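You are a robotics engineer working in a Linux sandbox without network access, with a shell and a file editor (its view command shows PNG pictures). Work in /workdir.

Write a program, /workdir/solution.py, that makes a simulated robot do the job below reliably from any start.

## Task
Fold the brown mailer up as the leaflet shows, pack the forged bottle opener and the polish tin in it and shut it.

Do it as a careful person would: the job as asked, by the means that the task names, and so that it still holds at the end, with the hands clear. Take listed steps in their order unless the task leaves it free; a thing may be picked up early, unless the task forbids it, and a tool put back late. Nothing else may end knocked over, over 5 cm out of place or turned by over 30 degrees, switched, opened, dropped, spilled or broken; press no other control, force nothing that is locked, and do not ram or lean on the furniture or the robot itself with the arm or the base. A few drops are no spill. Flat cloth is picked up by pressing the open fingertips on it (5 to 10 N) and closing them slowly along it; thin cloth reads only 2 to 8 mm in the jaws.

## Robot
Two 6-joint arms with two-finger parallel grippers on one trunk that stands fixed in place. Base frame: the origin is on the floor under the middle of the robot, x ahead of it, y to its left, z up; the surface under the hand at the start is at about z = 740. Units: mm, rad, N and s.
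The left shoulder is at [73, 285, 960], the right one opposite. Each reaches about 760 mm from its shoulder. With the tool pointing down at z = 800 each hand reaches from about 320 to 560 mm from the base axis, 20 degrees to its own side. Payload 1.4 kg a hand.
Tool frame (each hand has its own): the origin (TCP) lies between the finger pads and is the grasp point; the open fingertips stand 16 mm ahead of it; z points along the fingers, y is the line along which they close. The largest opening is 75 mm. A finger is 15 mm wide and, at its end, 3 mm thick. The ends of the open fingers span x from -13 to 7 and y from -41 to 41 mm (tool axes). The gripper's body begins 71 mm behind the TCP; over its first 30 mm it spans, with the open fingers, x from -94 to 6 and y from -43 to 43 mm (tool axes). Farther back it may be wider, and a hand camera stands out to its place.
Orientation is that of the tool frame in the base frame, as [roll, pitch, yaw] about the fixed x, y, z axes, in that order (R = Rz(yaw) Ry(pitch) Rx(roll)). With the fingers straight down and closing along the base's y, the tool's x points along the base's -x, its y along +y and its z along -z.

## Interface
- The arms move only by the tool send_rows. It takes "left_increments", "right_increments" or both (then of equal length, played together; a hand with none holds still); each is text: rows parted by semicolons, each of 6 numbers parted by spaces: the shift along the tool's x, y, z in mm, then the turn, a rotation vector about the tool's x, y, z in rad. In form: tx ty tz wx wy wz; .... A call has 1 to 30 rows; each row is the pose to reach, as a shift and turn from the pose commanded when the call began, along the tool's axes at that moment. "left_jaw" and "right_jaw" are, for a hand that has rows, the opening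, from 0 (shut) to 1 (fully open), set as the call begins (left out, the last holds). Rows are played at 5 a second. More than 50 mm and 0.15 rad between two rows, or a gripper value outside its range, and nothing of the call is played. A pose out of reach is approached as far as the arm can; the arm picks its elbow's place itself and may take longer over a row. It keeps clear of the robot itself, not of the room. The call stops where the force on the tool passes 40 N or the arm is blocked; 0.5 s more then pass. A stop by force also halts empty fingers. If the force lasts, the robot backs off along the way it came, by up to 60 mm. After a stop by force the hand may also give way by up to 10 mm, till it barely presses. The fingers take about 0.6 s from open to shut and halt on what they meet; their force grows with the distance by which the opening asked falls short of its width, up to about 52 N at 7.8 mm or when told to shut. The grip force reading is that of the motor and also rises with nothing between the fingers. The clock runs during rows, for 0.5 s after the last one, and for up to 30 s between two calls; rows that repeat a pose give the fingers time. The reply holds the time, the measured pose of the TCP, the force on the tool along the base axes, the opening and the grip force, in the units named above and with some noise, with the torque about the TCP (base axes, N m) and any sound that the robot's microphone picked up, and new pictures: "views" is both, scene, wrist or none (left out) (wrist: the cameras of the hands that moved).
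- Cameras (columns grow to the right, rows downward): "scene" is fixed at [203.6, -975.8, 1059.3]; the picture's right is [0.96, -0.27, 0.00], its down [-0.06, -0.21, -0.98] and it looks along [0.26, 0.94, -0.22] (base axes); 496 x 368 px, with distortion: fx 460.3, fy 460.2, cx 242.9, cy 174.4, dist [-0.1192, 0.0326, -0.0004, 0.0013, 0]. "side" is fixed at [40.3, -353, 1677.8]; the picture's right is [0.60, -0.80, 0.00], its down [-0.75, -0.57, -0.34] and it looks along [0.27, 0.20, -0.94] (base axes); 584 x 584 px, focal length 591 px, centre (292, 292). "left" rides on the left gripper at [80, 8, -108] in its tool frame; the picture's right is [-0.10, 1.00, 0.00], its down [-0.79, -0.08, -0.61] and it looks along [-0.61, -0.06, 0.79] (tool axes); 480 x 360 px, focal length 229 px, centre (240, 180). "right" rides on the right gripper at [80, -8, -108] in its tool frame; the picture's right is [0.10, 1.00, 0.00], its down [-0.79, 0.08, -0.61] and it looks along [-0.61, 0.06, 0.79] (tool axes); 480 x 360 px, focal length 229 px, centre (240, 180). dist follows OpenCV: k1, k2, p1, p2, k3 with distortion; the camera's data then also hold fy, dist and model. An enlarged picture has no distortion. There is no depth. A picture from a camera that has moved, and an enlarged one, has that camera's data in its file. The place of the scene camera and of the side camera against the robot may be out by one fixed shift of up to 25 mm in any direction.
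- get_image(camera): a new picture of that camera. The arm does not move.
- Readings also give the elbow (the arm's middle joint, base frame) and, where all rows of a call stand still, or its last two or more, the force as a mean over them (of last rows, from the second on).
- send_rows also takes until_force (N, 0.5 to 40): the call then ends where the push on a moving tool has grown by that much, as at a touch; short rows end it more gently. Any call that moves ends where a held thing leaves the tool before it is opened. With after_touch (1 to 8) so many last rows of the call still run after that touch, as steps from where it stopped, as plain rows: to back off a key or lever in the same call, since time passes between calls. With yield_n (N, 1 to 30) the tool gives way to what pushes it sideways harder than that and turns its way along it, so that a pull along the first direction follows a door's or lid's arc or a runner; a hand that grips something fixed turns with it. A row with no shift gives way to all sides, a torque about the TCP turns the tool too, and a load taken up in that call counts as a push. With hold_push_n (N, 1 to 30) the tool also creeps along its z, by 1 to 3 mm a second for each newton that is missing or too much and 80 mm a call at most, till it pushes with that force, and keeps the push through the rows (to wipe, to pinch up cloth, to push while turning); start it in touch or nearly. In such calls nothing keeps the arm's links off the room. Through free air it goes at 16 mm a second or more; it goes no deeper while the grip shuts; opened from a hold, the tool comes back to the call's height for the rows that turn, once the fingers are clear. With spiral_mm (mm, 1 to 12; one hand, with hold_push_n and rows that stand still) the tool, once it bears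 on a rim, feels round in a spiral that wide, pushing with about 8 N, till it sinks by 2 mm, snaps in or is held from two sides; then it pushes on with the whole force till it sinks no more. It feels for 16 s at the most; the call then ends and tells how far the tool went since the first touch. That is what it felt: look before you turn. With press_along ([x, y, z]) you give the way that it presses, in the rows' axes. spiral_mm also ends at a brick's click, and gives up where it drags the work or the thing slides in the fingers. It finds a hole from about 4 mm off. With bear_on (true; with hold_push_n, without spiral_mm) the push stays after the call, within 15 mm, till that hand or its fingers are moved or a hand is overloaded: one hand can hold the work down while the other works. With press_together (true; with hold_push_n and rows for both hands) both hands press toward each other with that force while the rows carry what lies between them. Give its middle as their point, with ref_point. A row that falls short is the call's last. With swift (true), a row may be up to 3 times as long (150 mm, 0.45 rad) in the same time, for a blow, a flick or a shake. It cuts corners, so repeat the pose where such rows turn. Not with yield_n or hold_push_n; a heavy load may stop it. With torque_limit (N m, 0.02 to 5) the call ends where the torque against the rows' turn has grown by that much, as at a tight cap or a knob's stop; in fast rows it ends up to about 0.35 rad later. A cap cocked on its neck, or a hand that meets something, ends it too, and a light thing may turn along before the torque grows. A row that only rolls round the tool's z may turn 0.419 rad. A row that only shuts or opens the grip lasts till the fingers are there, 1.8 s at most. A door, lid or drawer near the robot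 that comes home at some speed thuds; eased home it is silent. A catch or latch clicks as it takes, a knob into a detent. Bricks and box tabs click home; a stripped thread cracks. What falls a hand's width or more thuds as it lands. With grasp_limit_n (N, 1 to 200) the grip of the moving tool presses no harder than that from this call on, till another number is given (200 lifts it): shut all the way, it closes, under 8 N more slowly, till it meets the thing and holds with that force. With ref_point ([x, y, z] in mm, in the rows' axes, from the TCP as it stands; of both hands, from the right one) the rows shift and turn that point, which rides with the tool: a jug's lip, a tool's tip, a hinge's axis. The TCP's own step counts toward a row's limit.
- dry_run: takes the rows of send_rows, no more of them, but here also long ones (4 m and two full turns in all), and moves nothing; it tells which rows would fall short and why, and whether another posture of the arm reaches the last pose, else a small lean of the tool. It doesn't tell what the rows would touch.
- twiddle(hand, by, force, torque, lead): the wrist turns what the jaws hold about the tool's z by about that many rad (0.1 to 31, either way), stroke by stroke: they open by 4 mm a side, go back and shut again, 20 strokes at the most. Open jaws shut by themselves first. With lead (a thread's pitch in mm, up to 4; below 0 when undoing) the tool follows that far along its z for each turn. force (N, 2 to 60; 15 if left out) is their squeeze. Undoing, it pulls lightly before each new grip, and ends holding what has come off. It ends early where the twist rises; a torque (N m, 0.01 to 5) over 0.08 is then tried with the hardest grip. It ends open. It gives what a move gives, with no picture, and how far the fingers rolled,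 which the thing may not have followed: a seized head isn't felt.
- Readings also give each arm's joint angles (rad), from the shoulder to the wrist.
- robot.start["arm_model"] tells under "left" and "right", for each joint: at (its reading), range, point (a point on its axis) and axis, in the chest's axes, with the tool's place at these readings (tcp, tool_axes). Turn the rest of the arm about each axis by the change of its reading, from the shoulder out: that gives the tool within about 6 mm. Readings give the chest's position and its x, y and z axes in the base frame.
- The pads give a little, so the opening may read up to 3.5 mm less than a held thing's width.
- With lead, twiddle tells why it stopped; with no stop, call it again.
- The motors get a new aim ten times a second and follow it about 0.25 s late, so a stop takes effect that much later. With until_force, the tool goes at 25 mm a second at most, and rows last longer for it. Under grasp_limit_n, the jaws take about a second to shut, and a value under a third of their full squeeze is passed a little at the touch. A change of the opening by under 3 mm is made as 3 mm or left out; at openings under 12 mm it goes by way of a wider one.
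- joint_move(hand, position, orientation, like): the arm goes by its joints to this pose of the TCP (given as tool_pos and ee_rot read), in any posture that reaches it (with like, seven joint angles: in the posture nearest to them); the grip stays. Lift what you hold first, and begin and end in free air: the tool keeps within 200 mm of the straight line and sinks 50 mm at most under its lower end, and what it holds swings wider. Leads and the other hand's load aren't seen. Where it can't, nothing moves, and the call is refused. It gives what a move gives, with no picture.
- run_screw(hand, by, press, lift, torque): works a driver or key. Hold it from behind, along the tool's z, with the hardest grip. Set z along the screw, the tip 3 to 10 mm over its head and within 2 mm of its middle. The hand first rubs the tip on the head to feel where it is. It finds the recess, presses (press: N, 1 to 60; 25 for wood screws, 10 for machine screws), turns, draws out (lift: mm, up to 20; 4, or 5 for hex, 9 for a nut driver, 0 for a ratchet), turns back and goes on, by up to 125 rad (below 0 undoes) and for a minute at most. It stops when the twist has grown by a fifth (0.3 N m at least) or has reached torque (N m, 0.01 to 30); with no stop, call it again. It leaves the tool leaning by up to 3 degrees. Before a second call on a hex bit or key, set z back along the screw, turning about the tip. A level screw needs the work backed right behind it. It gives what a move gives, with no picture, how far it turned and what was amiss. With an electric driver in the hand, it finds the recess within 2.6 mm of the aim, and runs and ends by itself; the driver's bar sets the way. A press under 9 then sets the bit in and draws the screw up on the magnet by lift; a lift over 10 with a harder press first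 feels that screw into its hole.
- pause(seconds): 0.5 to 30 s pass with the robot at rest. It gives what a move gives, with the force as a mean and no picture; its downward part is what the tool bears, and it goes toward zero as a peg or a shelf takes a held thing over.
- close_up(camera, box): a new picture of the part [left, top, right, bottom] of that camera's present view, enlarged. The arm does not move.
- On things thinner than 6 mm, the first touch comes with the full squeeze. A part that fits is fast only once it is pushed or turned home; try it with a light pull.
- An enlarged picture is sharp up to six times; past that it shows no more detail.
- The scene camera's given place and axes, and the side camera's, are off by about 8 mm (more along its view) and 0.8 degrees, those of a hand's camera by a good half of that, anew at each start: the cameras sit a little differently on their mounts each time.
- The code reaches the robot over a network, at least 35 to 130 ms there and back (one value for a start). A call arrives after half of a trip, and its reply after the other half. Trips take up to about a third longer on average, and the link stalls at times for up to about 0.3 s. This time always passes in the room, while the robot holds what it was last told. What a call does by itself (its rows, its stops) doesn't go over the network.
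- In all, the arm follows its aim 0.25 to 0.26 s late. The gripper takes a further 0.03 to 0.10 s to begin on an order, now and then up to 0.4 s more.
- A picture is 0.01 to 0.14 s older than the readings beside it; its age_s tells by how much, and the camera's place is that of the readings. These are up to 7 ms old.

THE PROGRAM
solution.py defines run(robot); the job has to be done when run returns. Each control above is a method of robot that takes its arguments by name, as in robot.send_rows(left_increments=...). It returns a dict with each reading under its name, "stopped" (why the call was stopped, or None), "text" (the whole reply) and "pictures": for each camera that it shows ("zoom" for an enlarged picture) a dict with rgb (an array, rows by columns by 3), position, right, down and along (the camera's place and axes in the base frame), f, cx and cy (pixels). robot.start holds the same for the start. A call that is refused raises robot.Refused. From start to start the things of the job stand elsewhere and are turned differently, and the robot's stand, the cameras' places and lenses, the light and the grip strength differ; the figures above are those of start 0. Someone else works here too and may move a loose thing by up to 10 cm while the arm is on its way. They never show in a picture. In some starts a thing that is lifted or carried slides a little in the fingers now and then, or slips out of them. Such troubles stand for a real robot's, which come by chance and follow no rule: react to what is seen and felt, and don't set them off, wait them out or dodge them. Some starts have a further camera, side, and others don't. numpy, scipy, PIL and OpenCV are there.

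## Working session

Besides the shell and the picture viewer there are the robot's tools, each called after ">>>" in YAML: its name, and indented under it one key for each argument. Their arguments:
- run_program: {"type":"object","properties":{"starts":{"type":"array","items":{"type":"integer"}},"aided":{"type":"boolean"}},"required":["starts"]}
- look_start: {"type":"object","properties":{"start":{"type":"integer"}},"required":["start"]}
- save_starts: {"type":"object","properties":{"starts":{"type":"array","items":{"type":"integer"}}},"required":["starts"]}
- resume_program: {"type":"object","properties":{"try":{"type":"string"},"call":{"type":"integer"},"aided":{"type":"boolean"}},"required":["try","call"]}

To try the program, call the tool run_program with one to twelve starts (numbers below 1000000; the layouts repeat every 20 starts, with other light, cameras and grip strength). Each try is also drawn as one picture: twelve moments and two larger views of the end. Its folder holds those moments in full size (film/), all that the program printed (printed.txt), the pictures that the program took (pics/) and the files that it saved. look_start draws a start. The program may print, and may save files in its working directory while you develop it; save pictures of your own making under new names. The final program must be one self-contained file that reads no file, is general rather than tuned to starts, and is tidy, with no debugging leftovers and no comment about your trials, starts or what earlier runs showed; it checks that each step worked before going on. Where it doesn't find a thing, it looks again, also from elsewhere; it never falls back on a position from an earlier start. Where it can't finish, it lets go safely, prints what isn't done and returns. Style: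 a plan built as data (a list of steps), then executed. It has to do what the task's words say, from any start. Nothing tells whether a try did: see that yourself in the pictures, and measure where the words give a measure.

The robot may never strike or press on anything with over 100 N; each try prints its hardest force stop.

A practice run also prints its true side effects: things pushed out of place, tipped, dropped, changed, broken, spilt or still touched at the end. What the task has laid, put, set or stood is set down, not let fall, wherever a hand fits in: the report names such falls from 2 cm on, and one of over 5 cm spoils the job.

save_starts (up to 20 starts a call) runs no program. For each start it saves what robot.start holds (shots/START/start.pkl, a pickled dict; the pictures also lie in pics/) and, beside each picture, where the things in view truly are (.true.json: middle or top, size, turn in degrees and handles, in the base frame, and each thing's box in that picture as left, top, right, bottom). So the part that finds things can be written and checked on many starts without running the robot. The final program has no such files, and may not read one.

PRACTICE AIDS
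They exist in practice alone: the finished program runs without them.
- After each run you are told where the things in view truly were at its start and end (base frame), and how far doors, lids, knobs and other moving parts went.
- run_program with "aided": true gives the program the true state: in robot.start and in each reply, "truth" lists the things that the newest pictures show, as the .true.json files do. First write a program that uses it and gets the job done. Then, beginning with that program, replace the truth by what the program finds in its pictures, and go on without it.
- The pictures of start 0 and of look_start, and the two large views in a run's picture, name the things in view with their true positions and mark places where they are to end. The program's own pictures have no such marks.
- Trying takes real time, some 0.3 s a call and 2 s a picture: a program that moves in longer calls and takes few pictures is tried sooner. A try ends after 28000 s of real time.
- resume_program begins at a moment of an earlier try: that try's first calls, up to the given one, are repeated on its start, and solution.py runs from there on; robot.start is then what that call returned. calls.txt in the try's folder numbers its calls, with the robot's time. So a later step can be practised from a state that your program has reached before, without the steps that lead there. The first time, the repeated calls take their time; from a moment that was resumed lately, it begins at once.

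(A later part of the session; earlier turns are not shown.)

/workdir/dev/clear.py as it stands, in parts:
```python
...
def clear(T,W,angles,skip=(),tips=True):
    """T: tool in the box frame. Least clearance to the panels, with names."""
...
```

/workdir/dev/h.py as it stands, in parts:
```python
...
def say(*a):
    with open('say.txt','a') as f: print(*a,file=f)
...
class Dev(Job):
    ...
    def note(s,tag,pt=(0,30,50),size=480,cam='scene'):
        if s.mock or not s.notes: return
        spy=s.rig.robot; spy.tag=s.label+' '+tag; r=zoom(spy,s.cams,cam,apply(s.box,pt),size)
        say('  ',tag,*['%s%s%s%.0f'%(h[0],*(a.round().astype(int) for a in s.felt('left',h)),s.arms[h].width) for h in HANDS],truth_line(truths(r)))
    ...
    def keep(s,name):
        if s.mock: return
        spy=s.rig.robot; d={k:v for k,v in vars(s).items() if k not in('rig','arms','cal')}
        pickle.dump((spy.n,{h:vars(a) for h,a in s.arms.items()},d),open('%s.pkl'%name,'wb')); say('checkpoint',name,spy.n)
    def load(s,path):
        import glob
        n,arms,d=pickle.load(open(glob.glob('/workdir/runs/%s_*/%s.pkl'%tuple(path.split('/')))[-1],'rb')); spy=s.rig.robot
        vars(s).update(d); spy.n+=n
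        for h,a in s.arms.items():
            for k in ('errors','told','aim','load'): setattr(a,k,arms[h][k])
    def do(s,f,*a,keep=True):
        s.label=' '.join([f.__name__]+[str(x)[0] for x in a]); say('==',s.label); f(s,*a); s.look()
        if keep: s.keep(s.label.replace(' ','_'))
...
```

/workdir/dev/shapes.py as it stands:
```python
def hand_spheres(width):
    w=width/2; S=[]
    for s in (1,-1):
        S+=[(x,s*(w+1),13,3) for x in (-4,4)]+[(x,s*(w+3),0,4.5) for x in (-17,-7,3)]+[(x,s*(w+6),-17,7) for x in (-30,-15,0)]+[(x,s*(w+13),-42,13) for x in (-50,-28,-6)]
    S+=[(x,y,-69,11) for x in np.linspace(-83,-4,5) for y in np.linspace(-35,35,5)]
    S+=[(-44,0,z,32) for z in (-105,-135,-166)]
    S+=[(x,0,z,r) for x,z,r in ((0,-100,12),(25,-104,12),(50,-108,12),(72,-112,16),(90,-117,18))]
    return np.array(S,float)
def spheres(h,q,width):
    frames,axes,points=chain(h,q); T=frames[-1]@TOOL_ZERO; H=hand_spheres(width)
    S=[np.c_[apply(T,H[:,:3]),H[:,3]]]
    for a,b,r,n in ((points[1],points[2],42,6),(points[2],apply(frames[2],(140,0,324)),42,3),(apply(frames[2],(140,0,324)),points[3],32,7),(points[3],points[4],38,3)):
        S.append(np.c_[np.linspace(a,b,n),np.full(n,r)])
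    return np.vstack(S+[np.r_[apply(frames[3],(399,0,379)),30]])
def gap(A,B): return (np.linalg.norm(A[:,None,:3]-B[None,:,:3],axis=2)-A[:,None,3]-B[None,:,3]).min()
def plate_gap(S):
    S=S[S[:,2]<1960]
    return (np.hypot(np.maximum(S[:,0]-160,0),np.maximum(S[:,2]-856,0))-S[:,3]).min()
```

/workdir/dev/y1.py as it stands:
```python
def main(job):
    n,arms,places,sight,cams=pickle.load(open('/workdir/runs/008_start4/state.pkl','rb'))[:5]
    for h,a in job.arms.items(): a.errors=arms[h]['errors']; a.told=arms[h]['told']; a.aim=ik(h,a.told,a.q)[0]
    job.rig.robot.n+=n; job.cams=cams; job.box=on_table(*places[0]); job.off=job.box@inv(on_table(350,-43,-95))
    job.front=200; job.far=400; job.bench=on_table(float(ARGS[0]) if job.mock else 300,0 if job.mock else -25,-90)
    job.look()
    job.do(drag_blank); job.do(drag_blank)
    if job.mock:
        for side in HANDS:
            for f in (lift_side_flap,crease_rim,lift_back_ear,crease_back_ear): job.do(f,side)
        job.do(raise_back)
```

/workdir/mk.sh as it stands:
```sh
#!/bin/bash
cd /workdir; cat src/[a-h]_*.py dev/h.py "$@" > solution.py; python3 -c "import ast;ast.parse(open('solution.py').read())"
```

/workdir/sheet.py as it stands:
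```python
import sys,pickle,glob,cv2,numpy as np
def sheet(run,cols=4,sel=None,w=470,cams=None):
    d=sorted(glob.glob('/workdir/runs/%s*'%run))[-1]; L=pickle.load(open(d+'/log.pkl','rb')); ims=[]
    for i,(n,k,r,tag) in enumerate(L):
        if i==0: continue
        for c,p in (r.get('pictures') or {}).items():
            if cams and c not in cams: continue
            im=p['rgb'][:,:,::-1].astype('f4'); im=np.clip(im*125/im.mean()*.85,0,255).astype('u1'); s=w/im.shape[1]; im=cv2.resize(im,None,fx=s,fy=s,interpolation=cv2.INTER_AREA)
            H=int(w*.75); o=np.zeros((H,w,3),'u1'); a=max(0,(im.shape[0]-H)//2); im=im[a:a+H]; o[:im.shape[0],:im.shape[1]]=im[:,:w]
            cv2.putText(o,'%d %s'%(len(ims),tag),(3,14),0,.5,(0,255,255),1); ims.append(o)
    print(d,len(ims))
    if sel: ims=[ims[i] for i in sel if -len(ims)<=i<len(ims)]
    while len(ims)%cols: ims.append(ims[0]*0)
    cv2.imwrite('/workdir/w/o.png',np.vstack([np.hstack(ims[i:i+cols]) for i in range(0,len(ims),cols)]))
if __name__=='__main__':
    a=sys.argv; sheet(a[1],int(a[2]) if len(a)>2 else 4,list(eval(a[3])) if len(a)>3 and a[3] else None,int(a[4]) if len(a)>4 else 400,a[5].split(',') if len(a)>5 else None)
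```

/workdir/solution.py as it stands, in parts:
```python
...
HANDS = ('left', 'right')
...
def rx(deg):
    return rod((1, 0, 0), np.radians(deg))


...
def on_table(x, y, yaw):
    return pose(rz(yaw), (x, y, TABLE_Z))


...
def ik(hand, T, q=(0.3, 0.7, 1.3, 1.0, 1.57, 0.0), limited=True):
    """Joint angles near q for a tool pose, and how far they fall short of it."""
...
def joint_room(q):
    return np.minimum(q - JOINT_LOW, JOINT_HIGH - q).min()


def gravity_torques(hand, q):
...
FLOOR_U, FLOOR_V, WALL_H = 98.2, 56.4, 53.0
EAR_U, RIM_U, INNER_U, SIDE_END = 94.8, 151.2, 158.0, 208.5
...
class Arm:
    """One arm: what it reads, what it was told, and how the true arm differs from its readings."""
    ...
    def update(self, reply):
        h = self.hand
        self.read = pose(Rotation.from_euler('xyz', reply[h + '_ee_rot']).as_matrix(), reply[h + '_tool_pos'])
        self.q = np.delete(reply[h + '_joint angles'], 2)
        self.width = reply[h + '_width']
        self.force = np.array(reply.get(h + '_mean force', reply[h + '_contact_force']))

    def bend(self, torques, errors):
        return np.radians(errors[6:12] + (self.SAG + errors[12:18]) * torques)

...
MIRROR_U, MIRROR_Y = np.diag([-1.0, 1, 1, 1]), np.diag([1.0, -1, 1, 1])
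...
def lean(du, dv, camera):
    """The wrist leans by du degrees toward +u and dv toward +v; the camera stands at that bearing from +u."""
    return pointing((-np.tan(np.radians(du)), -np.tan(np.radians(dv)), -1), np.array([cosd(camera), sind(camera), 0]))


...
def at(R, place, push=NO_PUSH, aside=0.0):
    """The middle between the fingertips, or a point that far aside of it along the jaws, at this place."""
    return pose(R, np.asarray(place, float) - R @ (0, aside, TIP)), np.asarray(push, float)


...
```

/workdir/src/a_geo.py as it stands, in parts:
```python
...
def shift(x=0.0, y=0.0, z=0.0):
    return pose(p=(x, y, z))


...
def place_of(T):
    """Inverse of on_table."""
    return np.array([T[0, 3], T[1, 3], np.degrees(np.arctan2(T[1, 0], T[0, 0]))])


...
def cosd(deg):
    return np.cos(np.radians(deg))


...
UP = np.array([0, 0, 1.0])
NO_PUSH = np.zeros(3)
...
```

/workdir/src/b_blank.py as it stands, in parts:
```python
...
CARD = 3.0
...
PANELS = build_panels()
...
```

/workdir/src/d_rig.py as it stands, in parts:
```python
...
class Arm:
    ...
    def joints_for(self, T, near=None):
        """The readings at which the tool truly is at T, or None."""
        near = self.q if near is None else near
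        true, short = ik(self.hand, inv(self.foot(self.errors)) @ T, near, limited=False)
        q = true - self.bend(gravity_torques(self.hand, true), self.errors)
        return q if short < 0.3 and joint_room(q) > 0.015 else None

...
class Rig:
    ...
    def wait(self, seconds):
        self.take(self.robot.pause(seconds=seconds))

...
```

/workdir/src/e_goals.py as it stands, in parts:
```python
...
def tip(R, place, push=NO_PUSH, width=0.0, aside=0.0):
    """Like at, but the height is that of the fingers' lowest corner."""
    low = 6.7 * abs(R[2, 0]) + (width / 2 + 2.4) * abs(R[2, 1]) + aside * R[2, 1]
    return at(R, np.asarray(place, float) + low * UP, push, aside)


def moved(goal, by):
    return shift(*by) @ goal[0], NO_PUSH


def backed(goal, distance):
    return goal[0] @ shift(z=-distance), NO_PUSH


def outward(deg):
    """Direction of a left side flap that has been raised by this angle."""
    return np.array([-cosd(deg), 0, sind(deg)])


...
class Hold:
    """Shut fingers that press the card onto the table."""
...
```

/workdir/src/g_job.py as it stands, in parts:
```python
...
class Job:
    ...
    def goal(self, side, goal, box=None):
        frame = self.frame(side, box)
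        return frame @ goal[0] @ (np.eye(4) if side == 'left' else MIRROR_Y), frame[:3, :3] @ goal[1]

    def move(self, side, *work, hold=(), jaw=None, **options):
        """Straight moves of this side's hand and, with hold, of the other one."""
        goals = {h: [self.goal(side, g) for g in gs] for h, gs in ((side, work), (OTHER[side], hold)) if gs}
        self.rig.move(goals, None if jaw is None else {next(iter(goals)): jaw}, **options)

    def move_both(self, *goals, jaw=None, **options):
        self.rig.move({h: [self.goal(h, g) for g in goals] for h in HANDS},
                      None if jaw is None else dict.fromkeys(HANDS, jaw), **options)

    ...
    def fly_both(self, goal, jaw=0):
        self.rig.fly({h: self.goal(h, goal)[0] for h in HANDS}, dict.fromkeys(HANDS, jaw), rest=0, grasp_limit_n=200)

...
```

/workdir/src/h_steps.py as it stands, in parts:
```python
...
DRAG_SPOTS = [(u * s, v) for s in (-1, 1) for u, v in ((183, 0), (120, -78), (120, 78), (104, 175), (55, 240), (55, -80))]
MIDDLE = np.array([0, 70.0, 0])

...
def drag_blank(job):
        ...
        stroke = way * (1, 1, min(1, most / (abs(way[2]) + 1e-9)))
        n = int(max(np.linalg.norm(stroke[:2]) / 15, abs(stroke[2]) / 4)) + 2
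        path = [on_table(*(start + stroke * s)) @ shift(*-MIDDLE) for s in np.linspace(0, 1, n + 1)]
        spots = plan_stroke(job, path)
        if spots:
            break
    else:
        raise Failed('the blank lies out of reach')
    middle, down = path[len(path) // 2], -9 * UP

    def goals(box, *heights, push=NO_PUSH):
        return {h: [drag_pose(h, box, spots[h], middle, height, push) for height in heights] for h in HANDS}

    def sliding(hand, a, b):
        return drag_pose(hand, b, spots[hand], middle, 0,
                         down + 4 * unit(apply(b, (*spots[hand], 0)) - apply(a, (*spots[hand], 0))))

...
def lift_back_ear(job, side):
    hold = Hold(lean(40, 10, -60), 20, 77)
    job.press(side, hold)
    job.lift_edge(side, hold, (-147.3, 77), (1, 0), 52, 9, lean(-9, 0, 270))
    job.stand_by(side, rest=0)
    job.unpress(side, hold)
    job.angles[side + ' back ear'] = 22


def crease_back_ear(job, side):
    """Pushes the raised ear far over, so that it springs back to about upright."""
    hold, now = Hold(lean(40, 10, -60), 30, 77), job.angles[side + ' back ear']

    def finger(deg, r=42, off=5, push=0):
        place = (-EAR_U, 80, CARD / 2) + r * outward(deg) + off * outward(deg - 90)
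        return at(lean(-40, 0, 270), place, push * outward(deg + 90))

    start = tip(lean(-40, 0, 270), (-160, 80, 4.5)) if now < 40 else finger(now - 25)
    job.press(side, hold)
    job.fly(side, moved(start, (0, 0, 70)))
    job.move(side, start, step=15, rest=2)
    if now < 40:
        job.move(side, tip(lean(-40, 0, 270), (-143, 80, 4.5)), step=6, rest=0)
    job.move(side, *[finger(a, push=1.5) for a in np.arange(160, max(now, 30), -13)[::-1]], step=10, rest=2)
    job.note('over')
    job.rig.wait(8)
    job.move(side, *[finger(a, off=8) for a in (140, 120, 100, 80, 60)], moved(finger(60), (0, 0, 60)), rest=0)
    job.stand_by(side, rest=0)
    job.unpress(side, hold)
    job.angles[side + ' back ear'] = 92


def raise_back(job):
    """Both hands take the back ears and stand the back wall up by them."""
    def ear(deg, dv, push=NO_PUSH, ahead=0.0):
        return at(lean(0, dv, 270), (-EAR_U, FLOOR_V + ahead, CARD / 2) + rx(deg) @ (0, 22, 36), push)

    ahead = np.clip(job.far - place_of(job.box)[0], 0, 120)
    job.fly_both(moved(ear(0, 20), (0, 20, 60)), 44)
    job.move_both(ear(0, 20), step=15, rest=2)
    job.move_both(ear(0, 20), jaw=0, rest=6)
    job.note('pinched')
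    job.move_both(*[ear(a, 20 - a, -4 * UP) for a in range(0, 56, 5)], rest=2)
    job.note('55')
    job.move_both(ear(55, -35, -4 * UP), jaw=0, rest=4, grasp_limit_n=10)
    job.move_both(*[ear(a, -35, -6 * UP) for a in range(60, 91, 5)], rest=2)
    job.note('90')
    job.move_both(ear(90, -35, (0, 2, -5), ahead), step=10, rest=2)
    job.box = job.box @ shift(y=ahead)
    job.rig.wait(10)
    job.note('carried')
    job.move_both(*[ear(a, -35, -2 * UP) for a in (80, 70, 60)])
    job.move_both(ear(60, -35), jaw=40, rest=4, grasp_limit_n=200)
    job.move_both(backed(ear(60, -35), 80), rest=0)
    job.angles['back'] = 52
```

```bash
cd /workdir && cat > w/q.py <<'E'
import runpy,pickle,sys,numpy as np
G=runpy.run_path('/workdir/solution.py'); globals().update({k:v for k,v in G.items() if not k.startswith('__')})
exec(open('/workdir/dev/clear.py').read())
ARM={h:Arm(h) for h in HANDS}
for h,a in ARM.items(): a.q=np.array([0.3,0.7,1.3,1.0,1.57,0.0])
def qq(h,X,g,side='left'):
    B=on_table(X,0,-90); T=B@g[0] if side=='left' else B@MIRROR_U@g[0]@MIRROR_Y
    t,short=ik(h,T,ARM[h].q,False); q=t-ARM[h].bend(gravity_torques(h,t),ARM[h].errors)
    return q,(joint_room(q) if short<.3 else -9)
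def both_gap(X,gl,gr,wl=0,wr=0):
    a,b=qq('left',X,gl),qq('right',X,gr); A,Bq=spheres('left',a[0],wl),spheres('right',b[0],wr)
    return round(gap(A,Bq)),round(a[1],2),round(b[1],2),round(min(plate_gap(A),plate_gap(Bq)))
E
cat > w/q1.py <<'E'
exec(open('/workdir/w/q.py').read())
for X in (280,310,340):
    for dv in (25,20,15,10,0):
        print(X,dv,[ (qq('left',X,at(lean(du,dv,270),(-95,78,37+h)))[1].round(2)) for du in (0,-10) for h in (0,30,60)])
for dv in (-35,-40,-45,-50):
  for a in (45,55,70,90):
    g=at(lean(0,dv,270),(-EAR_U,FLOOR_V,1.5)+rx(a)@(0,22,36)); print(dv,a,clear(g[0],3,{'back':a,'left back ear':90,'right back ear':90},skip=['left back ear']),both_gap(280,g,(MIRROR_U@g[0]@MIRROR_Y,0)))
E
python3 w/q1.py
```

```text
280 25 [np.float64(0.16), np.float64(0.08), np.float64(-0.0), np.float64(0.28), np.float64(0.2), np.float64(0.12)]
280 20 [np.float64(0.29), np.float64(0.21), np.float64(0.12), np.float64(0.42), np.float64(0.33), np.float64(0.24)]
280 15 [np.float64(0.42), np.float64(0.33), np.float64(0.24), np.float64(0.54), np.float64(0.46), np.float64(0.36)]
280 10 [np.float64(0.53), np.float64(0.45), np.float64(0.35), np.float64(0.67), np.float64(0.57), np.float64(0.48)]
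280 0 [np.float64(0.76), np.float64(0.67), np.float64(0.57), np.float64(0.9), np.float64(0.8), np.float64(0.7)]
310 25 [np.float64(-0.0), np.float64(-0.09), np.float64(-0.19), np.float64(0.14), np.float64(0.06), np.float64(-0.03)]
310 20 [np.float64(0.16), np.float64(0.08), np.float64(-0.01), np.float64(0.3), np.float64(0.22), np.float64(0.13)]
310 15 [np.float64(0.31), np.float64(0.22), np.float64(0.13), np.float64(0.44), np.float64(0.36), np.float64(0.26)]
310 10 [np.float64(0.44), np.float64(0.36), np.float64(0.26), np.float64(0.57), np.float64(0.49), np.float64(0.39)]
310 0 [np.float64(0.69), np.float64(0.6), np.float64(0.5), np.float64(0.83), np.float64(0.74), np.float64(0.64)]Traceback (most recent call last):
  File "/workdir/w/q1.py", line 4, in <module>
    print(X,dv,[ (qq('left',X,at(lean(du,dv,270),(-95,78,37+h)))[1].round(2)) for du in (0,-10) for h in (0,30,60)])
                  ^^^^^^^^^^^^^^^^^^^^^^^^^^^^^^^^^^^^^^^^^^^^^^^^^^^^^^^
AttributeError: 'int' object has no attribute 'round'
```

```bash
cd /workdir && sed -i '3,4d' w/q1.py && sed -i '2d' w/q1.py && cat >> w/q1.py <<'E'
A={'left back ear':90,'right back ear':160}
M=lambda g:(MIRROR_U@g[0]@MIRROR_Y,0)
W=[at(lean(-40,0,270),(-EAR_U,80,1.5)+42*outward(160)+5*outward(70)),tip(lean(-9,0,270),(-147.3+34,77,32),NO_PUSH,30,15),tip(lean(-9,0,270),(-147.3+34,77,32),NO_PUSH,30,-15)]
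R=[]
for u in (0,10,20,30):
 for v in (20,35,50):
  for du in (20,25,30,35):
   for dv in (-20,-10,0):
    for cam in (-30,-60,-90):
      g=tip(lean(du,dv,cam),(u,v,3)); c=clear(g[0],0,{'right back ear':100})[0]; c=clear(g[0],0,{'right back ear':100},skip=[k for k in PANELS if k!='right back ear'])[0]
      r=np.min([both_gap(X,w,g,ww) for X in (280,305) for w,ww in zip(W,(0,30,30))],0)
      R.append((min(c*2,r[0]-15,r[3]),u,v,du,dv,cam,c,r.tolist()))
for r in sorted(R)[-8:]: print(r)
E
python3 w/q1.py
```

```text
-35 45 (26, 'tip', 'floor') (55, np.float64(0.65), np.float64(0.65), 2)
-35 55 (24, 'tip', 'floor') (54, np.float64(0.63), np.float64(0.63), -5)
-35 70 (20, 'tip', 'floor') (51, np.float64(0.6), np.float64(0.6), -15)
-35 90 (0, 'body', 'left wing') (49, np.float64(0.57), np.float64(0.57), -18)
-40 45 (25, 'tip', 'floor') (54, np.float64(0.59), np.float64(0.59), -2)
-40 55 (23, 'tip', 'floor') (53, np.float64(0.57), np.float64(0.57), -10)
-40 70 (19, 'tip', 'floor') (51, np.float64(0.54), np.float64(0.54), -18)
-40 90 (7, 'body', 'lid') (48, np.float64(0.51), np.float64(0.51), -18)
-45 45 (25, 'tip', 'left outer') (54, np.float64(0.52), np.float64(0.52), -6)
-45 55 (23, 'tip', 'floor') (53, np.float64(0.5), np.float64(0.5), -13)
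-45 70 (19, 'tip', 'floor') (50, np.float64(0.48), np.float64(0.48), -18)
-45 90 (11, 'tip', 'floor') (48, np.float64(0.45), np.float64(0.45), -18)
-50 45 (25, 'tip', 'left outer') (55, np.float64(0.46), np.float64(0.46), -8)
-50 55 (23, 'tip', 'floor') (53, np.float64(0.45), np.float64(0.45), -15)
-50 70 (19, 'tip', 'floor') (50, np.float64(0.43), np.float64(0.43), -18)
-50 90 (11, 'tip', 'left outer') (48, np.float64(0.4), np.float64(0.4), -18)
(42, 0, 20, 35, -20, -30, 21, [59.0, 0.84, 0.66, 50.0])
(42, 10, 20, 35, -20, -30, 21, [68.0, 0.84, 0.63, 50.0])
(42, 20, 20, 30, -20, -30, 21, [69.0, 0.84, 0.66, 49.0])
(42, 30, 20, 30, -20, -30, 21, [77.0, 0.84, 0.63, 49.0])
(44, 10, 20, 30, -20, -30, 22, [60.0, 0.84, 0.69, 49.0])
(44, 20, 20, 25, -20, -30, 22, [60.0, 0.84, 0.72, 48.0])
(44, 30, 20, 25, -20, -30, 22, [69.0, 0.84, 0.69, 48.0])
(46, 30, 20, 20, -20, -30, 23, [61.0, 0.84, 0.76, 46.0])
```

```bash
cd /workdir && python3 - <<'E'
s=open('src/h_steps.py').read()
s=s.replace("hold = Hold(lean(40, 10, -60), 20, 77)","hold = EAR_HOLD").replace("hold, now = Hold(lean(40, 10, -60), 30, 77), job","hold, now = EAR_HOLD, job")
s=s.replace("MIDDLE = np","EAR_HOLD = Hold(lean(30, -20, -30), 10, 25, 22)\nMIDDLE = np").replace("52, 9, lean(-9, 0, 270)","52, 8, lean(-9, 0, 270)")
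a=s.index('def raise_back')
s=s[:a]+'''def raise_back(job):
    """Both hands take the back ears, stand the back wall up by them and draw the mailer to where there is room."""
    way = np.clip(job.far - place_of(job.box)[0], 0, 130)

    def ear(deg, dv, push=NO_PUSH, ahead=None):
        ahead = way * (1 - cosd(deg)) if ahead is None else ahead
        return at(lean(0, dv, 270), (-EAR_U, FLOOR_V + ahead, CARD / 2) + rx(deg) @ (0, 22, 36), push)

    first = next((dv for dv in (20, 15, 10, 5) if all(job.reaches(h, moved(ear(0, dv), (0, 8, 8))) for h in HANDS)), 0)
    turned = first + 40
    job.fly_both(moved(ear(0, 0), (0, 0, 60)), 44)
    job.move_both(moved(ear(0, 0), (0, 0, 15)), ear(0, first), step=15, rest=2)
    job.move_both(ear(0, first), jaw=0, rest=6)
    job.note('pinched')
    job.move_both(*[ear(a, first - a, -4 * UP) for a in range(0, turned + 1, 5)], rest=2)
    job.note('turned')
    job.move_both(ear(turned, -40, -4 * UP), jaw=0, rest=4, grasp_limit_n=10)
    job.move_both(*[ear(a, -40, -6 * UP) for a in range(turned + 5, 91, 5)], rest=2)
    job.note('90')
    job.rig.wait(10)
    job.move_both(*[ear(a, -40, -2 * UP, way) for a in (80, 70, 60)])
    job.move_both(ear(60, -40, ahead=way), jaw=40, rest=4, grasp_limit_n=200)
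    job.move_both(backed(ear(60, -40, ahead=way), 80), rest=0)
    job.box = job.box @ shift(y=way)
    job.angles['back'] = 52


'''
open('src/h_steps.py','w').write(s)
s=open('src/g_job.py').read()
s=s.replace("    def move(self, side","    def reaches(self, side, goal, hand=None):\n        return self.arms[hand or side].joints_for(self.goal(side, goal)[0]) is not None\n\n    def move(self, side")
open('src/g_job.py','w').write(s)
E
./mk.sh dev/y1.py; python3 dev/mock.py 008 -1 280; python3 dev/mock.py 008 -1 305
```

```text
['crease_rim:878'] l {'l finger/left inner': 3}
['crease_rim:878'] r {'r finger/right inner': 3}
['raise_back:934'] k {'l finger/left back ear': 2, 'r finger/right back ear': 2}
['raise_back:936'] k {'l finger/left back ear': -3, 'r finger/right back ear': -3}
['raise_back:938'] k {'l finger/left back ear': -3, 'r finger/right back ear': -3}
['raise_back:939'] k {'l finger/left back ear': -3, 'r finger/right back ear': -3}
ok 129 calls 275 s []
['crease_rim:878'] l {'l finger/left inner': 3}
['crease_rim:878'] r {'r finger/right inner': 3}
['raise_back:934'] k {'l finger/left back ear': 2, 'r finger/right back ear': 2}
['raise_back:936'] k {'l finger/left back ear': -3, 'r finger/right back ear': -3}
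['raise_back:938'] k {'l finger/left back ear': -3, 'r finger/right back ear': -3}
['raise_back:939'] k {'l finger/left back ear': -3, 'r finger/right back ear': -3}
['raise_back:942'] k {'l finger/left back ear': -2, 'r finger/right back ear': -2}
ok 129 calls 275 s []
```

>>> resume_program:
  try: "008_start4"
  call: 10
  aided: true

```text
start 4: the program ran to its end; ended at 58 s after 17 calls; force stops 0; side effects: none; picture: runs/054_start4/film.png
truly, at the start (base frame, mm): brown mailer middle [350.0, -43.0, 741.0], turned -95.0 degrees; forged bottle opener middle [582.0, -356.0, 750.0], turned -98.0 degrees; brown mailer inside top [354.0, -43.0, 743.0], turned -95.0 degrees; polish tin middle [524.0, 154.0, 750.0], turned -44.0 degrees; brown mailer left inner wall middle [365.0, 141.0, 741.0], turned to 0.0 degrees (shut 90.0, open 0.0); brown mailer right inner wall middle [335.0, -227.0, 741.0], turned to 0.0 degrees (shut 90.0, open 0.0); brown mailer left wall top middle [362.0, 111.0, 741.0], turned to 0.0 degrees (shut 90.0, open 0.0); brown mailer right wall top middle [337.0, -197.0, 741.0], turned to 0.0 degrees (shut 90.0, open 0.0); brown mailer left front ear middle [278.0, 83.0, 741.0], turned to -0.0 degrees (shut 90.0, open 0.0); brown mailer left outer wall middle [360.0, 82.0, 741.0], turned to -0.0 degrees (shut 90.0, open 0.0); brown mailer right front ear middle [259.0, -156.0, 741.0], turned to -0.0 degrees (shut 90.0, open 0.0); brown mailer right outer wall middle [340.0, -168.0, 741.0], turned to -0.0 degrees (shut 90.0, open 0.0); brown mailer left back ear middle [441.0, 70.0, 741.0], turned to 0.0 degrees (shut 90.0, open 0.0)
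truly, at the end (base frame, mm): brown mailer middle [315.0, -32.0, 742.0], turned -92.0 degrees; forged bottle opener middle [582.0, -356.0, 750.0], turned -98.0 degrees; brown mailer inside top [319.0, -32.0, 743.0], turned -92.0 degrees; polish tin middle [524.0, 154.0, 750.0], turned -44.0 degrees; brown mailer right inner wall middle [309.0, -216.0, 742.0], turned to 0.1 degrees (shut 90.0, open 0.0); brown mailer left inner wall middle [321.0, 152.0, 742.0], turned to 0.1 degrees (shut 90.0, open 0.0); brown mailer right wall top middle [310.0, -187.0, 742.0], turned to -0.1 degrees (shut 90.0, open 0.0); brown mailer left wall top middle [320.0, 123.0, 742.0], turned to -0.1 degrees (shut 90.0, open 0.0); brown mailer right outer wall middle [311.0, -157.0, 742.0], turned to 0.0 degrees (shut 90.0, open 0.0); brown mailer left outer wall middle [319.0, 93.0, 742.0], turned to 0.0 degrees (shut 90.0, open 0.0); brown mailer left front ear middle [238.0, 90.0, 742.0], turned to 0.0 degrees (shut 90.0, open 0.0); brown mailer right front ear middle [229.0, -149.0, 742.0], turned to 0.1 degrees (shut 90.0, open 0.0); brown mailer right back ear middle [393.0, -155.0, 742.0], turned to 0.0 degrees (shut 90.0, open 0.0); brown mailer left back ear middle [401.0, 85.0, 742.0], turned to 0.0 degrees (shut 90.0, open 0.0); brown mailer right lid wing middle [477.0, -144.0, 742.0], turned to 0.0 degrees (shut 90.0, open 0.0); brown mailer left lid wing middle [485.0, 68.0, 742.0], turned to 0.0 degrees (shut 90.0, open 0.0)
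truly, parts that move: brown mailer left inner wall turns from 90 (shut) to 0 (open) degrees: 0 at the start, 0 to 0.3 on the way, 0.1 at the end; brown mailer right inner wall turns from 90 (shut) to 0 (open) degrees: 0 at the start, 0 to 0.3 on the way, 0.1 at the end; brown mailer left wall top turns from 90 (shut) to 0 (open) degrees: 0 at the start, -0.2 to 0 on the way, -0.1 at the end; brown mailer right wall top turns from 90 (shut) to 0 (open) degrees: 0 at the start, -0.3 to 0 on the way, -0.1 at the end; brown mailer left front ear turns from 90 (shut) to 0 (open) degrees: -0 at the start, -0 to -0 on the way, 0 at the end; brown mailer left outer wall turns from 90 (shut) to 0 (open) degrees: -0 at the start, -0 to -0 on the way, 0 at the end; brown mailer right front ear turns from 90 (shut) to 0 (open) degrees: -0 at the start, -0 to 0.1 on the way, 0.1 at the end; brown mailer right outer wall turns from 90 (shut) to 0 (open) degrees: -0 at the start, -0 to -0 on the way, 0 at the end
```

```bash
cd /workdir && cat $(ls -d runs/* | tail -1)/say.txt
```

```text
look 11 t=34 [350, -43, 741] -95 0 | 
== drag_blank
look 19 t=47 [328, -36, 742] -92 0 | 
checkpoint drag_blank 19
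== drag_blank
look 27 t=58 [315, -32, 742] -92 0 | 
checkpoint drag_blank 27
```

```bash
cd /workdir && python3 - <<'E'
import pickle,numpy as np
L=pickle.load(open('runs/054_start4/log.pkl','rb'))
for n,k,r,t in L[3:11]:
    print(n,len(k.get('left_increments',k.get('right_increments','')).split(';')),r['left_tool_pos'],r['left_contact_force'],r['right_tool_pos'],r['right_contact_force'])
E
python3 sheet.py 054 2 '[0,1]' 480
```

```text
send_rows 4 [357.5, 138.3, 819.5] [-0.2, -0.1, 1.5] [334.1, -220.2, 821.5] [0.2, -0.1, 1.6]
send_rows 5 [356.2, 138.4, 758.5] [-1.1, -0.3, 1.2] [332.8, -221.6, 762.2] [-0.8, 0.1, 1.0]
send_rows 4 [356.0, 138.9, 756.8] [2.2, -2.0, 12.6] [330.9, -219.7, 759.8] [1.0, -0.7, 9.1]
send_rows 7 [311.8, 147.6, 755.9] [6.0, -2.9, 13.0] [309.7, -211.1, 759.2] [7.5, -1.7, 12.7]
send_rows 1 [315.1, 145.7, 757.0] [3.4, -2.4, 9.8] [313.3, -211.3, 760.1] [1.0, 0.8, 12.9]
send_rows 5 [299.6, 153.8, 818.6] [0.1, -0.1, -1.5] [305.5, -210.9, 821.9] [3.4, 2.0, -1.0]
send_rows 6 [304.6, 163.6, 948.6] [0.1, 0.4, -1.2] [307.8, -226.4, 945.6] [0.4, 1.1, -1.2]
send_rows 4 [326.6, 144.7, 819.7] [-0.4, 0.3, 1.8] [307.8, -226.4, 945.6] [0.4, 1.0, -1.3]
/workdir/runs/054_start4 6
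```

View /workdir/w/o.png

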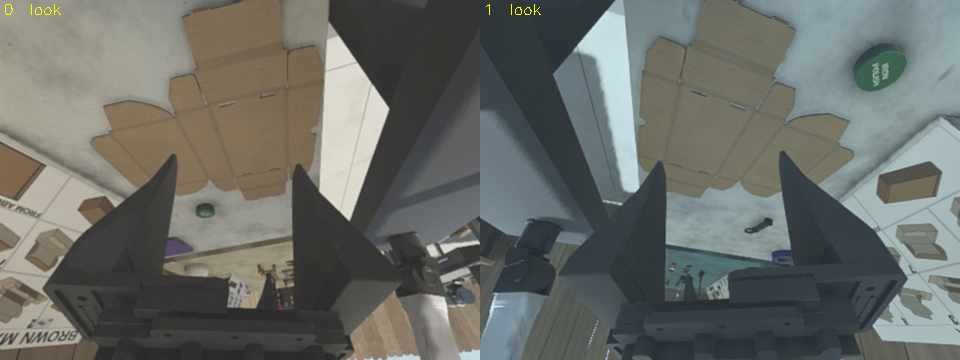

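```bash
cd /workdir && sed -i 's/down = path\[len(path) \/\/ 2\], -9 \* UP/down = path[len(path) \/\/ 2], -6 * UP/; s/down + 4 \* unit/down + 5.5 * unit/' src/h_steps.py && cat > dev/y2.py <<'E'
def main(job):
    job.load('054/drag_blank')
    job.do(drag_blank)
    for side in HANDS:
        for f in (lift_side_flap,crease_rim,lift_back_ear,crease_back_ear): job.do(f,side)
    job.do(raise_back)
E
./mk.sh dev/y2.py; python3 dev/mock.py 054 -1 | tail -3; cat > last.sh <<'E'
#!/bin/bash
cd /workdir; d=$(ls -d runs/* | tail -1); echo $d; cat $d/say.txt; tail -5 $d/printed.txt 2>/dev/null
E
chmod +x last.sh
```

```text
Traceback (most recent call last):
  File "/workdir/dev/mock.py", line 58, in <module>
    run(m)
    ~~~^^^
  File "/workdir/solution.py", line 1022, in run
    try: main(job)
         ~~~~^^^^^
  File "/workdir/solution.py", line 1028, in main
    job.do(drag_blank)
    ~~~~~~^^^^^^^^^^^^
  File "/workdir/solution.py", line 1013, in do
    if keep: s.keep(s.label.replace(' ','_'))
             ~~~~~~^^^^^^^^^^^^^^^^^^^^^^^^^^
  File "/workdir/solution.py", line 1004, in keep
    pickle.dump((spy.n,{h:vars(a) for h,a in s.arms.items()},d),open('%s.pkl'%name,'wb')); say('checkpoint',name,spy.n)
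    ~~~~~~~~~~~^^^^^^^^^^^^^^^^^^^^^^^^^^^^^^^^^^^^^^^^^^^^^^^^^^^^^^^^^^^^^^^^^^^^^^^^^^
AttributeError: Can't get local object 'begin2.<locals>.load2'
```

>>> resume_program:
  try: "054_start4"
  call: 17
  aided: true

```text
start 4: the program ran to its end; ended at 45 s after 2 calls; force stops 1, the hardest at 59 N; side effects: wares box right inner is still touched; wares box left inner is still touched; picture: runs/055_start4/film.png
truly, at the start (base frame, mm): brown mailer middle [350.0, -43.0, 741.0], turned -95.0 degrees; forged bottle opener middle [582.0, -356.0, 750.0], turned -98.0 degrees; brown mailer inside top [354.0, -43.0, 743.0], turned -95.0 degrees; polish tin middle [524.0, 154.0, 750.0], turned -44.0 degrees; brown mailer left inner wall middle [365.0, 141.0, 741.0], turned to 0.0 degrees (shut 90.0, open 0.0); brown mailer right inner wall middle [335.0, -227.0, 741.0], turned to 0.0 degrees (shut 90.0, open 0.0); brown mailer left wall top middle [362.0, 111.0, 741.0], turned to 0.0 degrees (shut 90.0, open 0.0); brown mailer right wall top middle [337.0, -197.0, 741.0], turned to 0.0 degrees (shut 90.0, open 0.0); brown mailer left front ear middle [278.0, 83.0, 741.0], turned to -0.0 degrees (shut 90.0, open 0.0); brown mailer left outer wall middle [360.0, 82.0, 741.0], turned to -0.0 degrees (shut 90.0, open 0.0); brown mailer right front ear middle [259.0, -156.0, 741.0], turned to -0.0 degrees (shut 90.0, open 0.0); brown mailer right outer wall middle [340.0, -168.0, 741.0], turned to -0.0 degrees (shut 90.0, open 0.0); brown mailer left back ear middle [441.0, 70.0, 741.0], turned to 0.0 degrees (shut 90.0, open 0.0)
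truly, at the end (base frame, mm): brown mailer middle [329.0, -36.0, 742.0], turned -92.0 degrees; forged bottle opener middle [582.0, -356.0, 750.0], turned -98.0 degrees; polish tin middle [524.0, 154.0, 750.0], turned -44.0 degrees; brown mailer right inner wall middle [322.0, -220.0, 741.0], turned to 0.2 degrees (shut 90.0, open 0.0); brown mailer left inner wall middle [335.0, 148.0, 741.0], turned to 0.5 degrees (shut 90.0, open 0.0); brown mailer right wall top middle [323.0, -191.0, 742.0], turned to -0.2 degrees (shut 90.0, open 0.0); brown mailer left wall top middle [334.0, 119.0, 741.0], turned to -0.5 degrees (shut 90.0, open 0.0); brown mailer right outer wall middle [324.0, -161.0, 742.0], turned to 0.0 degrees (shut 90.0, open 0.0); brown mailer left outer wall middle [333.0, 89.0, 742.0], turned to -0.0 degrees (shut 90.0, open 0.0); brown mailer left front ear middle [251.0, 86.0, 742.0], turned to 0.0 degrees (shut 90.0, open 0.0); brown mailer right front ear middle [243.0, -153.0, 742.0], turned to 0.1 degrees (shut 90.0, open 0.0); brown mailer right back ear middle [406.0, -158.0, 742.0], turned to 0.0 degrees (shut 90.0, open 0.0); brown mailer left back ear middle [414.0, 81.0, 742.0], turned to 0.0 degrees (shut 90.0, open 0.0); brown mailer right lid wing middle [490.0, -148.0, 742.0], turned to 0.0 degrees (shut 90.0, open 0.0); brown mailer left lid wing middle [498.0, 64.0, 742.0], turned to 0.0 degrees (shut 90.0, open 0.0); brown mailer front wall middle [246.0, -33.0, 742.0], turned to 0.1 degrees (shut 90.0, open 0.0)
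truly, parts that move: brown mailer left inner wall turns from 90 (shut) to 0 (open) degrees: 0 at the start, 0 to 0.5 on the way, 0.5 at the end; brown mailer right inner wall turns from 90 (shut) to 0 (open) degrees: 0 at the start, 0 to 0.3 on the way, 0.2 at the end; brown mailer left wall top turns from 90 (shut) to 0 (open) degrees: 0 at the start, -0.5 to 0 on the way, -0.5 at the end; brown mailer right wall top turns from 90 (shut) to 0 (open) degrees: 0 at the start, -0.3 to 0 on the way, -0.2 at the end; brown mailer left front ear turns from 90 (shut) to 0 (open) degrees: -0 at the start, -0 to -0 on the way, 0 at the end; brown mailer left outer wall turns from 90 (shut) to 0 (open) degrees: -0 at the start, -0 to -0 on the way, -0 at the end; brown mailer right front ear turns from 90 (shut) to 0 (open) degrees: -0 at the start, -0 to 0.1 on the way, 0.1 at the end; brown mailer right outer wall turns from 90 (shut) to 0 (open) degrees: -0 at the start, -0 to -0 on the way, 0 at the end
```

```bash
cd /workdir && ./last.sh; tail -3 runs/054*/calls.txt
```

```text
runs/055_start4
== drag_blank
  !! 28 stopped in row 2 (left hand): the force on the tool passed its limit at 59 N (the readings []
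FAILED stopped in row 2 (left hand): the force on the tool passed its limit at 59 N (the readings are from after the stop); the commanded pose is now the measured one ["s.label=' '.join([f.__name__]+[str(x)[0] for x in a]); say('==',s.label); f(s,*a); s.look()", 'job.rig.fly({hand: goal[0]}, {hand: 0}, rest=0)', 'self.play({h: self.swing(h, [q]) for h, q in postures.items()}, jaws, **options)']
   failed l[-179    5    1][0 0 0]0 r[183   8   3][ 0  0 -1]0 [329, -36, 742] -92 0 | 
25 55.0 s send_rows
26 56.6 s send_rows
27 58.4 s send_rows
```

```bash
cd /workdir && sed -i "s/if k not in('rig','arms','cal')/if k not in('rig','arms','cal','mock','notes')/; s/vars(s).update(d); spy.n+=n/d.pop('mock',0); vars(s).update(d); spy.n+=n/" dev/h.py && ./mk.sh dev/y2.py; python3 dev/mock.py 054 -1 | tail -1
```

```text
ok 120 calls 262 s []
```

>>> resume_program:
  try: "054_start4"
  call: 27
  aided: true

```text
start 4: the program ran to its end; ended at 345 s after 130 calls; force stops 0; side effects: none; picture: runs/056_start4/film.png
truly, at the start (base frame, mm): brown mailer middle [350.0, -43.0, 741.0], turned -95.0 degrees; forged bottle opener middle [582.0, -356.0, 750.0], turned -98.0 degrees; brown mailer inside top [354.0, -43.0, 743.0], turned -95.0 degrees; polish tin middle [524.0, 154.0, 750.0], turned -44.0 degrees; brown mailer left inner wall middle [365.0, 141.0, 741.0], turned to 0.0 degrees (shut 90.0, open 0.0); brown mailer right inner wall middle [335.0, -227.0, 741.0], turned to 0.0 degrees (shut 90.0, open 0.0); brown mailer left wall top middle [362.0, 111.0, 741.0], turned to 0.0 degrees (shut 90.0, open 0.0); brown mailer right wall top middle [337.0, -197.0, 741.0], turned to 0.0 degrees (shut 90.0, open 0.0); brown mailer left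 front ear middle [278.0, 83.0, 741.0], turned to -0.0 degrees (shut 90.0, open 0.0); brown mailer left outer wall middle [360.0, 82.0, 741.0], turned to -0.0 degrees (shut 90.0, open 0.0); brown mailer right front ear middle [259.0, -156.0, 741.0], turned to -0.0 degrees (shut 90.0, open 0.0); brown mailer right outer wall middle [340.0, -168.0, 741.0], turned to -0.0 degrees (shut 90.0, open 0.0); brown mailer left back ear middle [441.0, 70.0, 741.0], turned to 0.0 degrees (shut 90.0, open 0.0)
truly, at the end (base frame, mm): brown mailer middle [359.0, -25.0, 760.0], turned -90.0 degrees; forged bottle opener middle [582.0, -356.0, 750.0], turned -98.0 degrees; brown mailer inside top [363.0, -25.0, 760.0], turned -90.0 degrees; polish tin middle [524.0, 154.0, 750.0], turned -44.0 degrees; brown mailer left inner wall middle [364.0, 155.0, 773.0], turned to 31.2 degrees (shut 90.0, open 0.0); brown mailer right inner wall middle [364.0, -206.0, 772.0], turned to 27.8 degrees (shut 90.0, open 0.0); brown mailer right wall top middle [360.0, -180.0, 760.0], turned to 0.8 degrees (shut 90.0, open 0.0); brown mailer left wall top middle [359.0, 130.0, 760.0], turned to 0.7 degrees (shut 90.0, open 0.0); brown mailer right outer wall middle [359.0, -150.0, 760.0], turned to 0.5 degrees (shut 90.0, open 0.0); brown mailer left outer wall middle [359.0, 100.0, 760.0], turned to 0.2 degrees (shut 90.0, open 0.0); brown mailer left back ear middle [438.0, 70.0, 767.0], turned to 90.2 degrees (shut 90.0, open 0.0); brown mailer right back ear middle [438.0, -120.0, 767.0], turned to 90.3 degrees (shut 90.0, open 0.0); brown mailer right front ear middle [282.0, -145.0, 786.0], turned to 0.3 degrees (shut 90.0, open 0.0); brown mailer left front ear middle [282.0, 95.0, 786.0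], turned to 0.0 degrees (shut 90.0, open 0.0); brown mailer left lid wing middle [522.0, 81.0, 742.0], turned to 0.2 degrees (shut 90.0, open 0.0); brown mailer right lid wing middle [522.0, -131.0, 742.0], turned to 0.1 degrees (shut 90.0, open 0.0)
truly, parts that move: brown mailer left inner wall turns from 90 (shut) to 0 (open) degrees: 0 at the start, -0.6 to 66.2 on the way, 31.2 at the end; brown mailer right inner wall turns from 90 (shut) to 0 (open) degrees: 0 at the start, -0.6 to 59.7 on the way, 27.8 at the end; brown mailer left wall top turns from 90 (shut) to 0 (open) degrees: 0 at the start, -0.2 to 15 on the way, 0.7 at the end; brown mailer right wall top turns from 90 (shut) to 0 (open) degrees: 0 at the start, -0.3 to 14.6 on the way, 0.8 at the end; brown mailer left front ear turns from 90 (shut) to 0 (open) degrees: -0 at the start, -0 to 0.1 on the way, 0 at the end; brown mailer left outer wall turns from 90 (shut) to 0 (open) degrees: -0 at the start, -0.2 to 2.8 on the way, 0.2 at the end; brown mailer right front ear turns from 90 (shut) to 0 (open) degrees: -0 at the start, -0 to 0.4 on the way, 0.3 at the end; brown mailer right outer wall turns from 90 (shut) to 0 (open) degrees: -0 at the start, -0.3 to 2.8 on the way, 0.5 at the end
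```

```bash
cd /workdir && ./last.sh
```

```text
runs/056_start4
== drag_blank
look 35 t=70 [306, -31, 742] -92 0 | 
checkpoint drag_blank 35
== lift_side_flap l
look 48 t=98 [307, -28, 742] -92 0 | Linner 23
checkpoint lift_side_flap_l 48
== crease_rim l
   bent l[-168    4   44][ 5  0 -7]0 r[-127   31    9][ -2   0 -24]0 [315, -36, 742] -88 0 | Linner 66, Lrim 8
look 63 t=131 [314, -28, 742] -88 0 | Linner 32
checkpoint crease_rim_l 63
== lift_back_ear l
look 76 t=158 [314, -28, 742] -88 0 | Lback ear 21, Linner 32
checkpoint lift_back_ear_l 76
== crease_back_ear l
   over l[-58  78  18][-1  0  0]0 r[ 8 22  5][  5  -3 -13]0 [314, -28, 741] -88 0 | Lback ear 156, Linner 32
look 89 t=191 [314, -28, 742] -88 0 | Lback ear 93, Linner 32
checkpoint crease_back_ear_l 89
== lift_side_flap r
look 102 t=219 [315, -29, 742] -88 0 | Lback ear 93, Linner 32, Rinner 23
checkpoint lift_side_flap_r 102
== crease_rim r
   bent l[130  32   9][  0   1 -22]0 r[175   7  44][-6  0 -9]0 [318, -22, 742] -90 0 | Lback ear 93, Rinner 60, Rrim 8
look 117 t=252 [319, -26, 742] -90 0 | Lback ear 93, Linner 31, Rinner 28
checkpoint crease_rim_r 117
== lift_back_ear r
look 130 t=278 [319, -26, 742] -90 0 | Lback ear 93, Linner 31, Rback ear 22, Rinner 28
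checkpoint lift_back_ear_r 130
== crease_back_ear r
   over l[-7 28  8][ -4  -3 -15]0 r[57 78 21][ 0  0 -1]0 [319, -26, 741] -90 0 | Lback ear 93, Rback ear 156, Rinner 28
look 143 t=311 [320, -26, 742] -90 0 | Lback ear 93, Linner 31, Rback ear 93, Rinner 28
checkpoint crease_back_ear_r 143
== raise_back
   pinched l[-95  78  38][ 0 -1 -1]2 r[94 78 39][ 0 -1 -1]2 [319, -26, 742] -90 0 | Lback ear 90, Linner 31, Rback ear 90, Rinner 28
   turned l[-94  74  41][ 1  3 -8]2 r[94 75 43][ -1   7 -13]2 [350, -26, 741] -90 0 | back 51, Lback ear 90, Linner 31, Rback ear 90, Rinner 28
   90 l[-93 114  28][ 0 -2 -5]3 r[ 92 115  31][  0   0 -10]3 [353, -26, 757] -90 16 | back 20, Lback ear 90, Linner 31, Louter 3, Rback ear 90, Rinner 28, Router 3
look 157 t=345 [359, -25, 760] -90 19 | Lback ear 90, Linner 31, Rback ear 90, Rinner 28
checkpoint raise_back 157
```

```bash
cd /workdir && python3 - <<'E'
import pickle,numpy as np
L=pickle.load(open('runs/056_start4/log.pkl','rb'))
for i,(n,k,r,t) in enumerate(L):
    if 25<i<34: print(i+27,n,t,[r.get(x) for x in ('left_tool_pos','left_contact_force','left_moment','left_width','left_finger_force')])
print([t['name'][13:] for t in L[-1][2]['truth']])
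E
python3 sheet.py 056 3 '' 440 zoom
```

```text
53 send_rows lift_side_flap l look [[321.3, 195.8, 769.4], [-1.4, 1.7, 2.5], [-0.06, 0.01, -0.01], 16.3, 0.0]
54 send_rows lift_side_flap l look [[314.5, 186.1, 764.9], [0.0, 19.2, 2.9], [-0.02, -0.11, 0.05], 15.4, 0.1]
55 send_rows lift_side_flap l look [[315.5, 177.1, 771.1], [-3.2, 10.8, 4.4], [0.23, -0.11, 0.08], 0.0, 32.9]
56 send_rows lift_side_flap l look [[314.4, 136.9, 801.7], [-2.2, 4.4, 6.6], [0.09, -0.13, -0.02], 0.0, 33.4]
57 close_up crease_rim l bent [None, None, None, None, None]
58 send_rows crease_rim l bent [[315.1, 166.0, 785.7], [-0.2, 9.9, 7.9], [0.14, -0.08, 0.13], 0.0, 32.7]
59 send_rows crease_rim l bent [[318.7, 162.8, 784.6], [-0.7, 1.1, 1.7], [0.04, 0.03, -0.02], 25.0, 0.1]
60 send_rows crease_rim l bent [[321.4, 191.7, 857.1], [0.6, -0.6, -1.5], [0.11, 0.0, 0.01], 25.0, 0.0]
['', ' opener', 'inside', '', 'left inner wall', 'right inner wall', 'right wall top', 'left wall top', 'right outer wall', 'left outer wall', 'left back ear', 'right back ear', 'right front ear', 'left front ear', 'left lid wing', 'right lid wing']
/workdir/runs/056_start4 7
```

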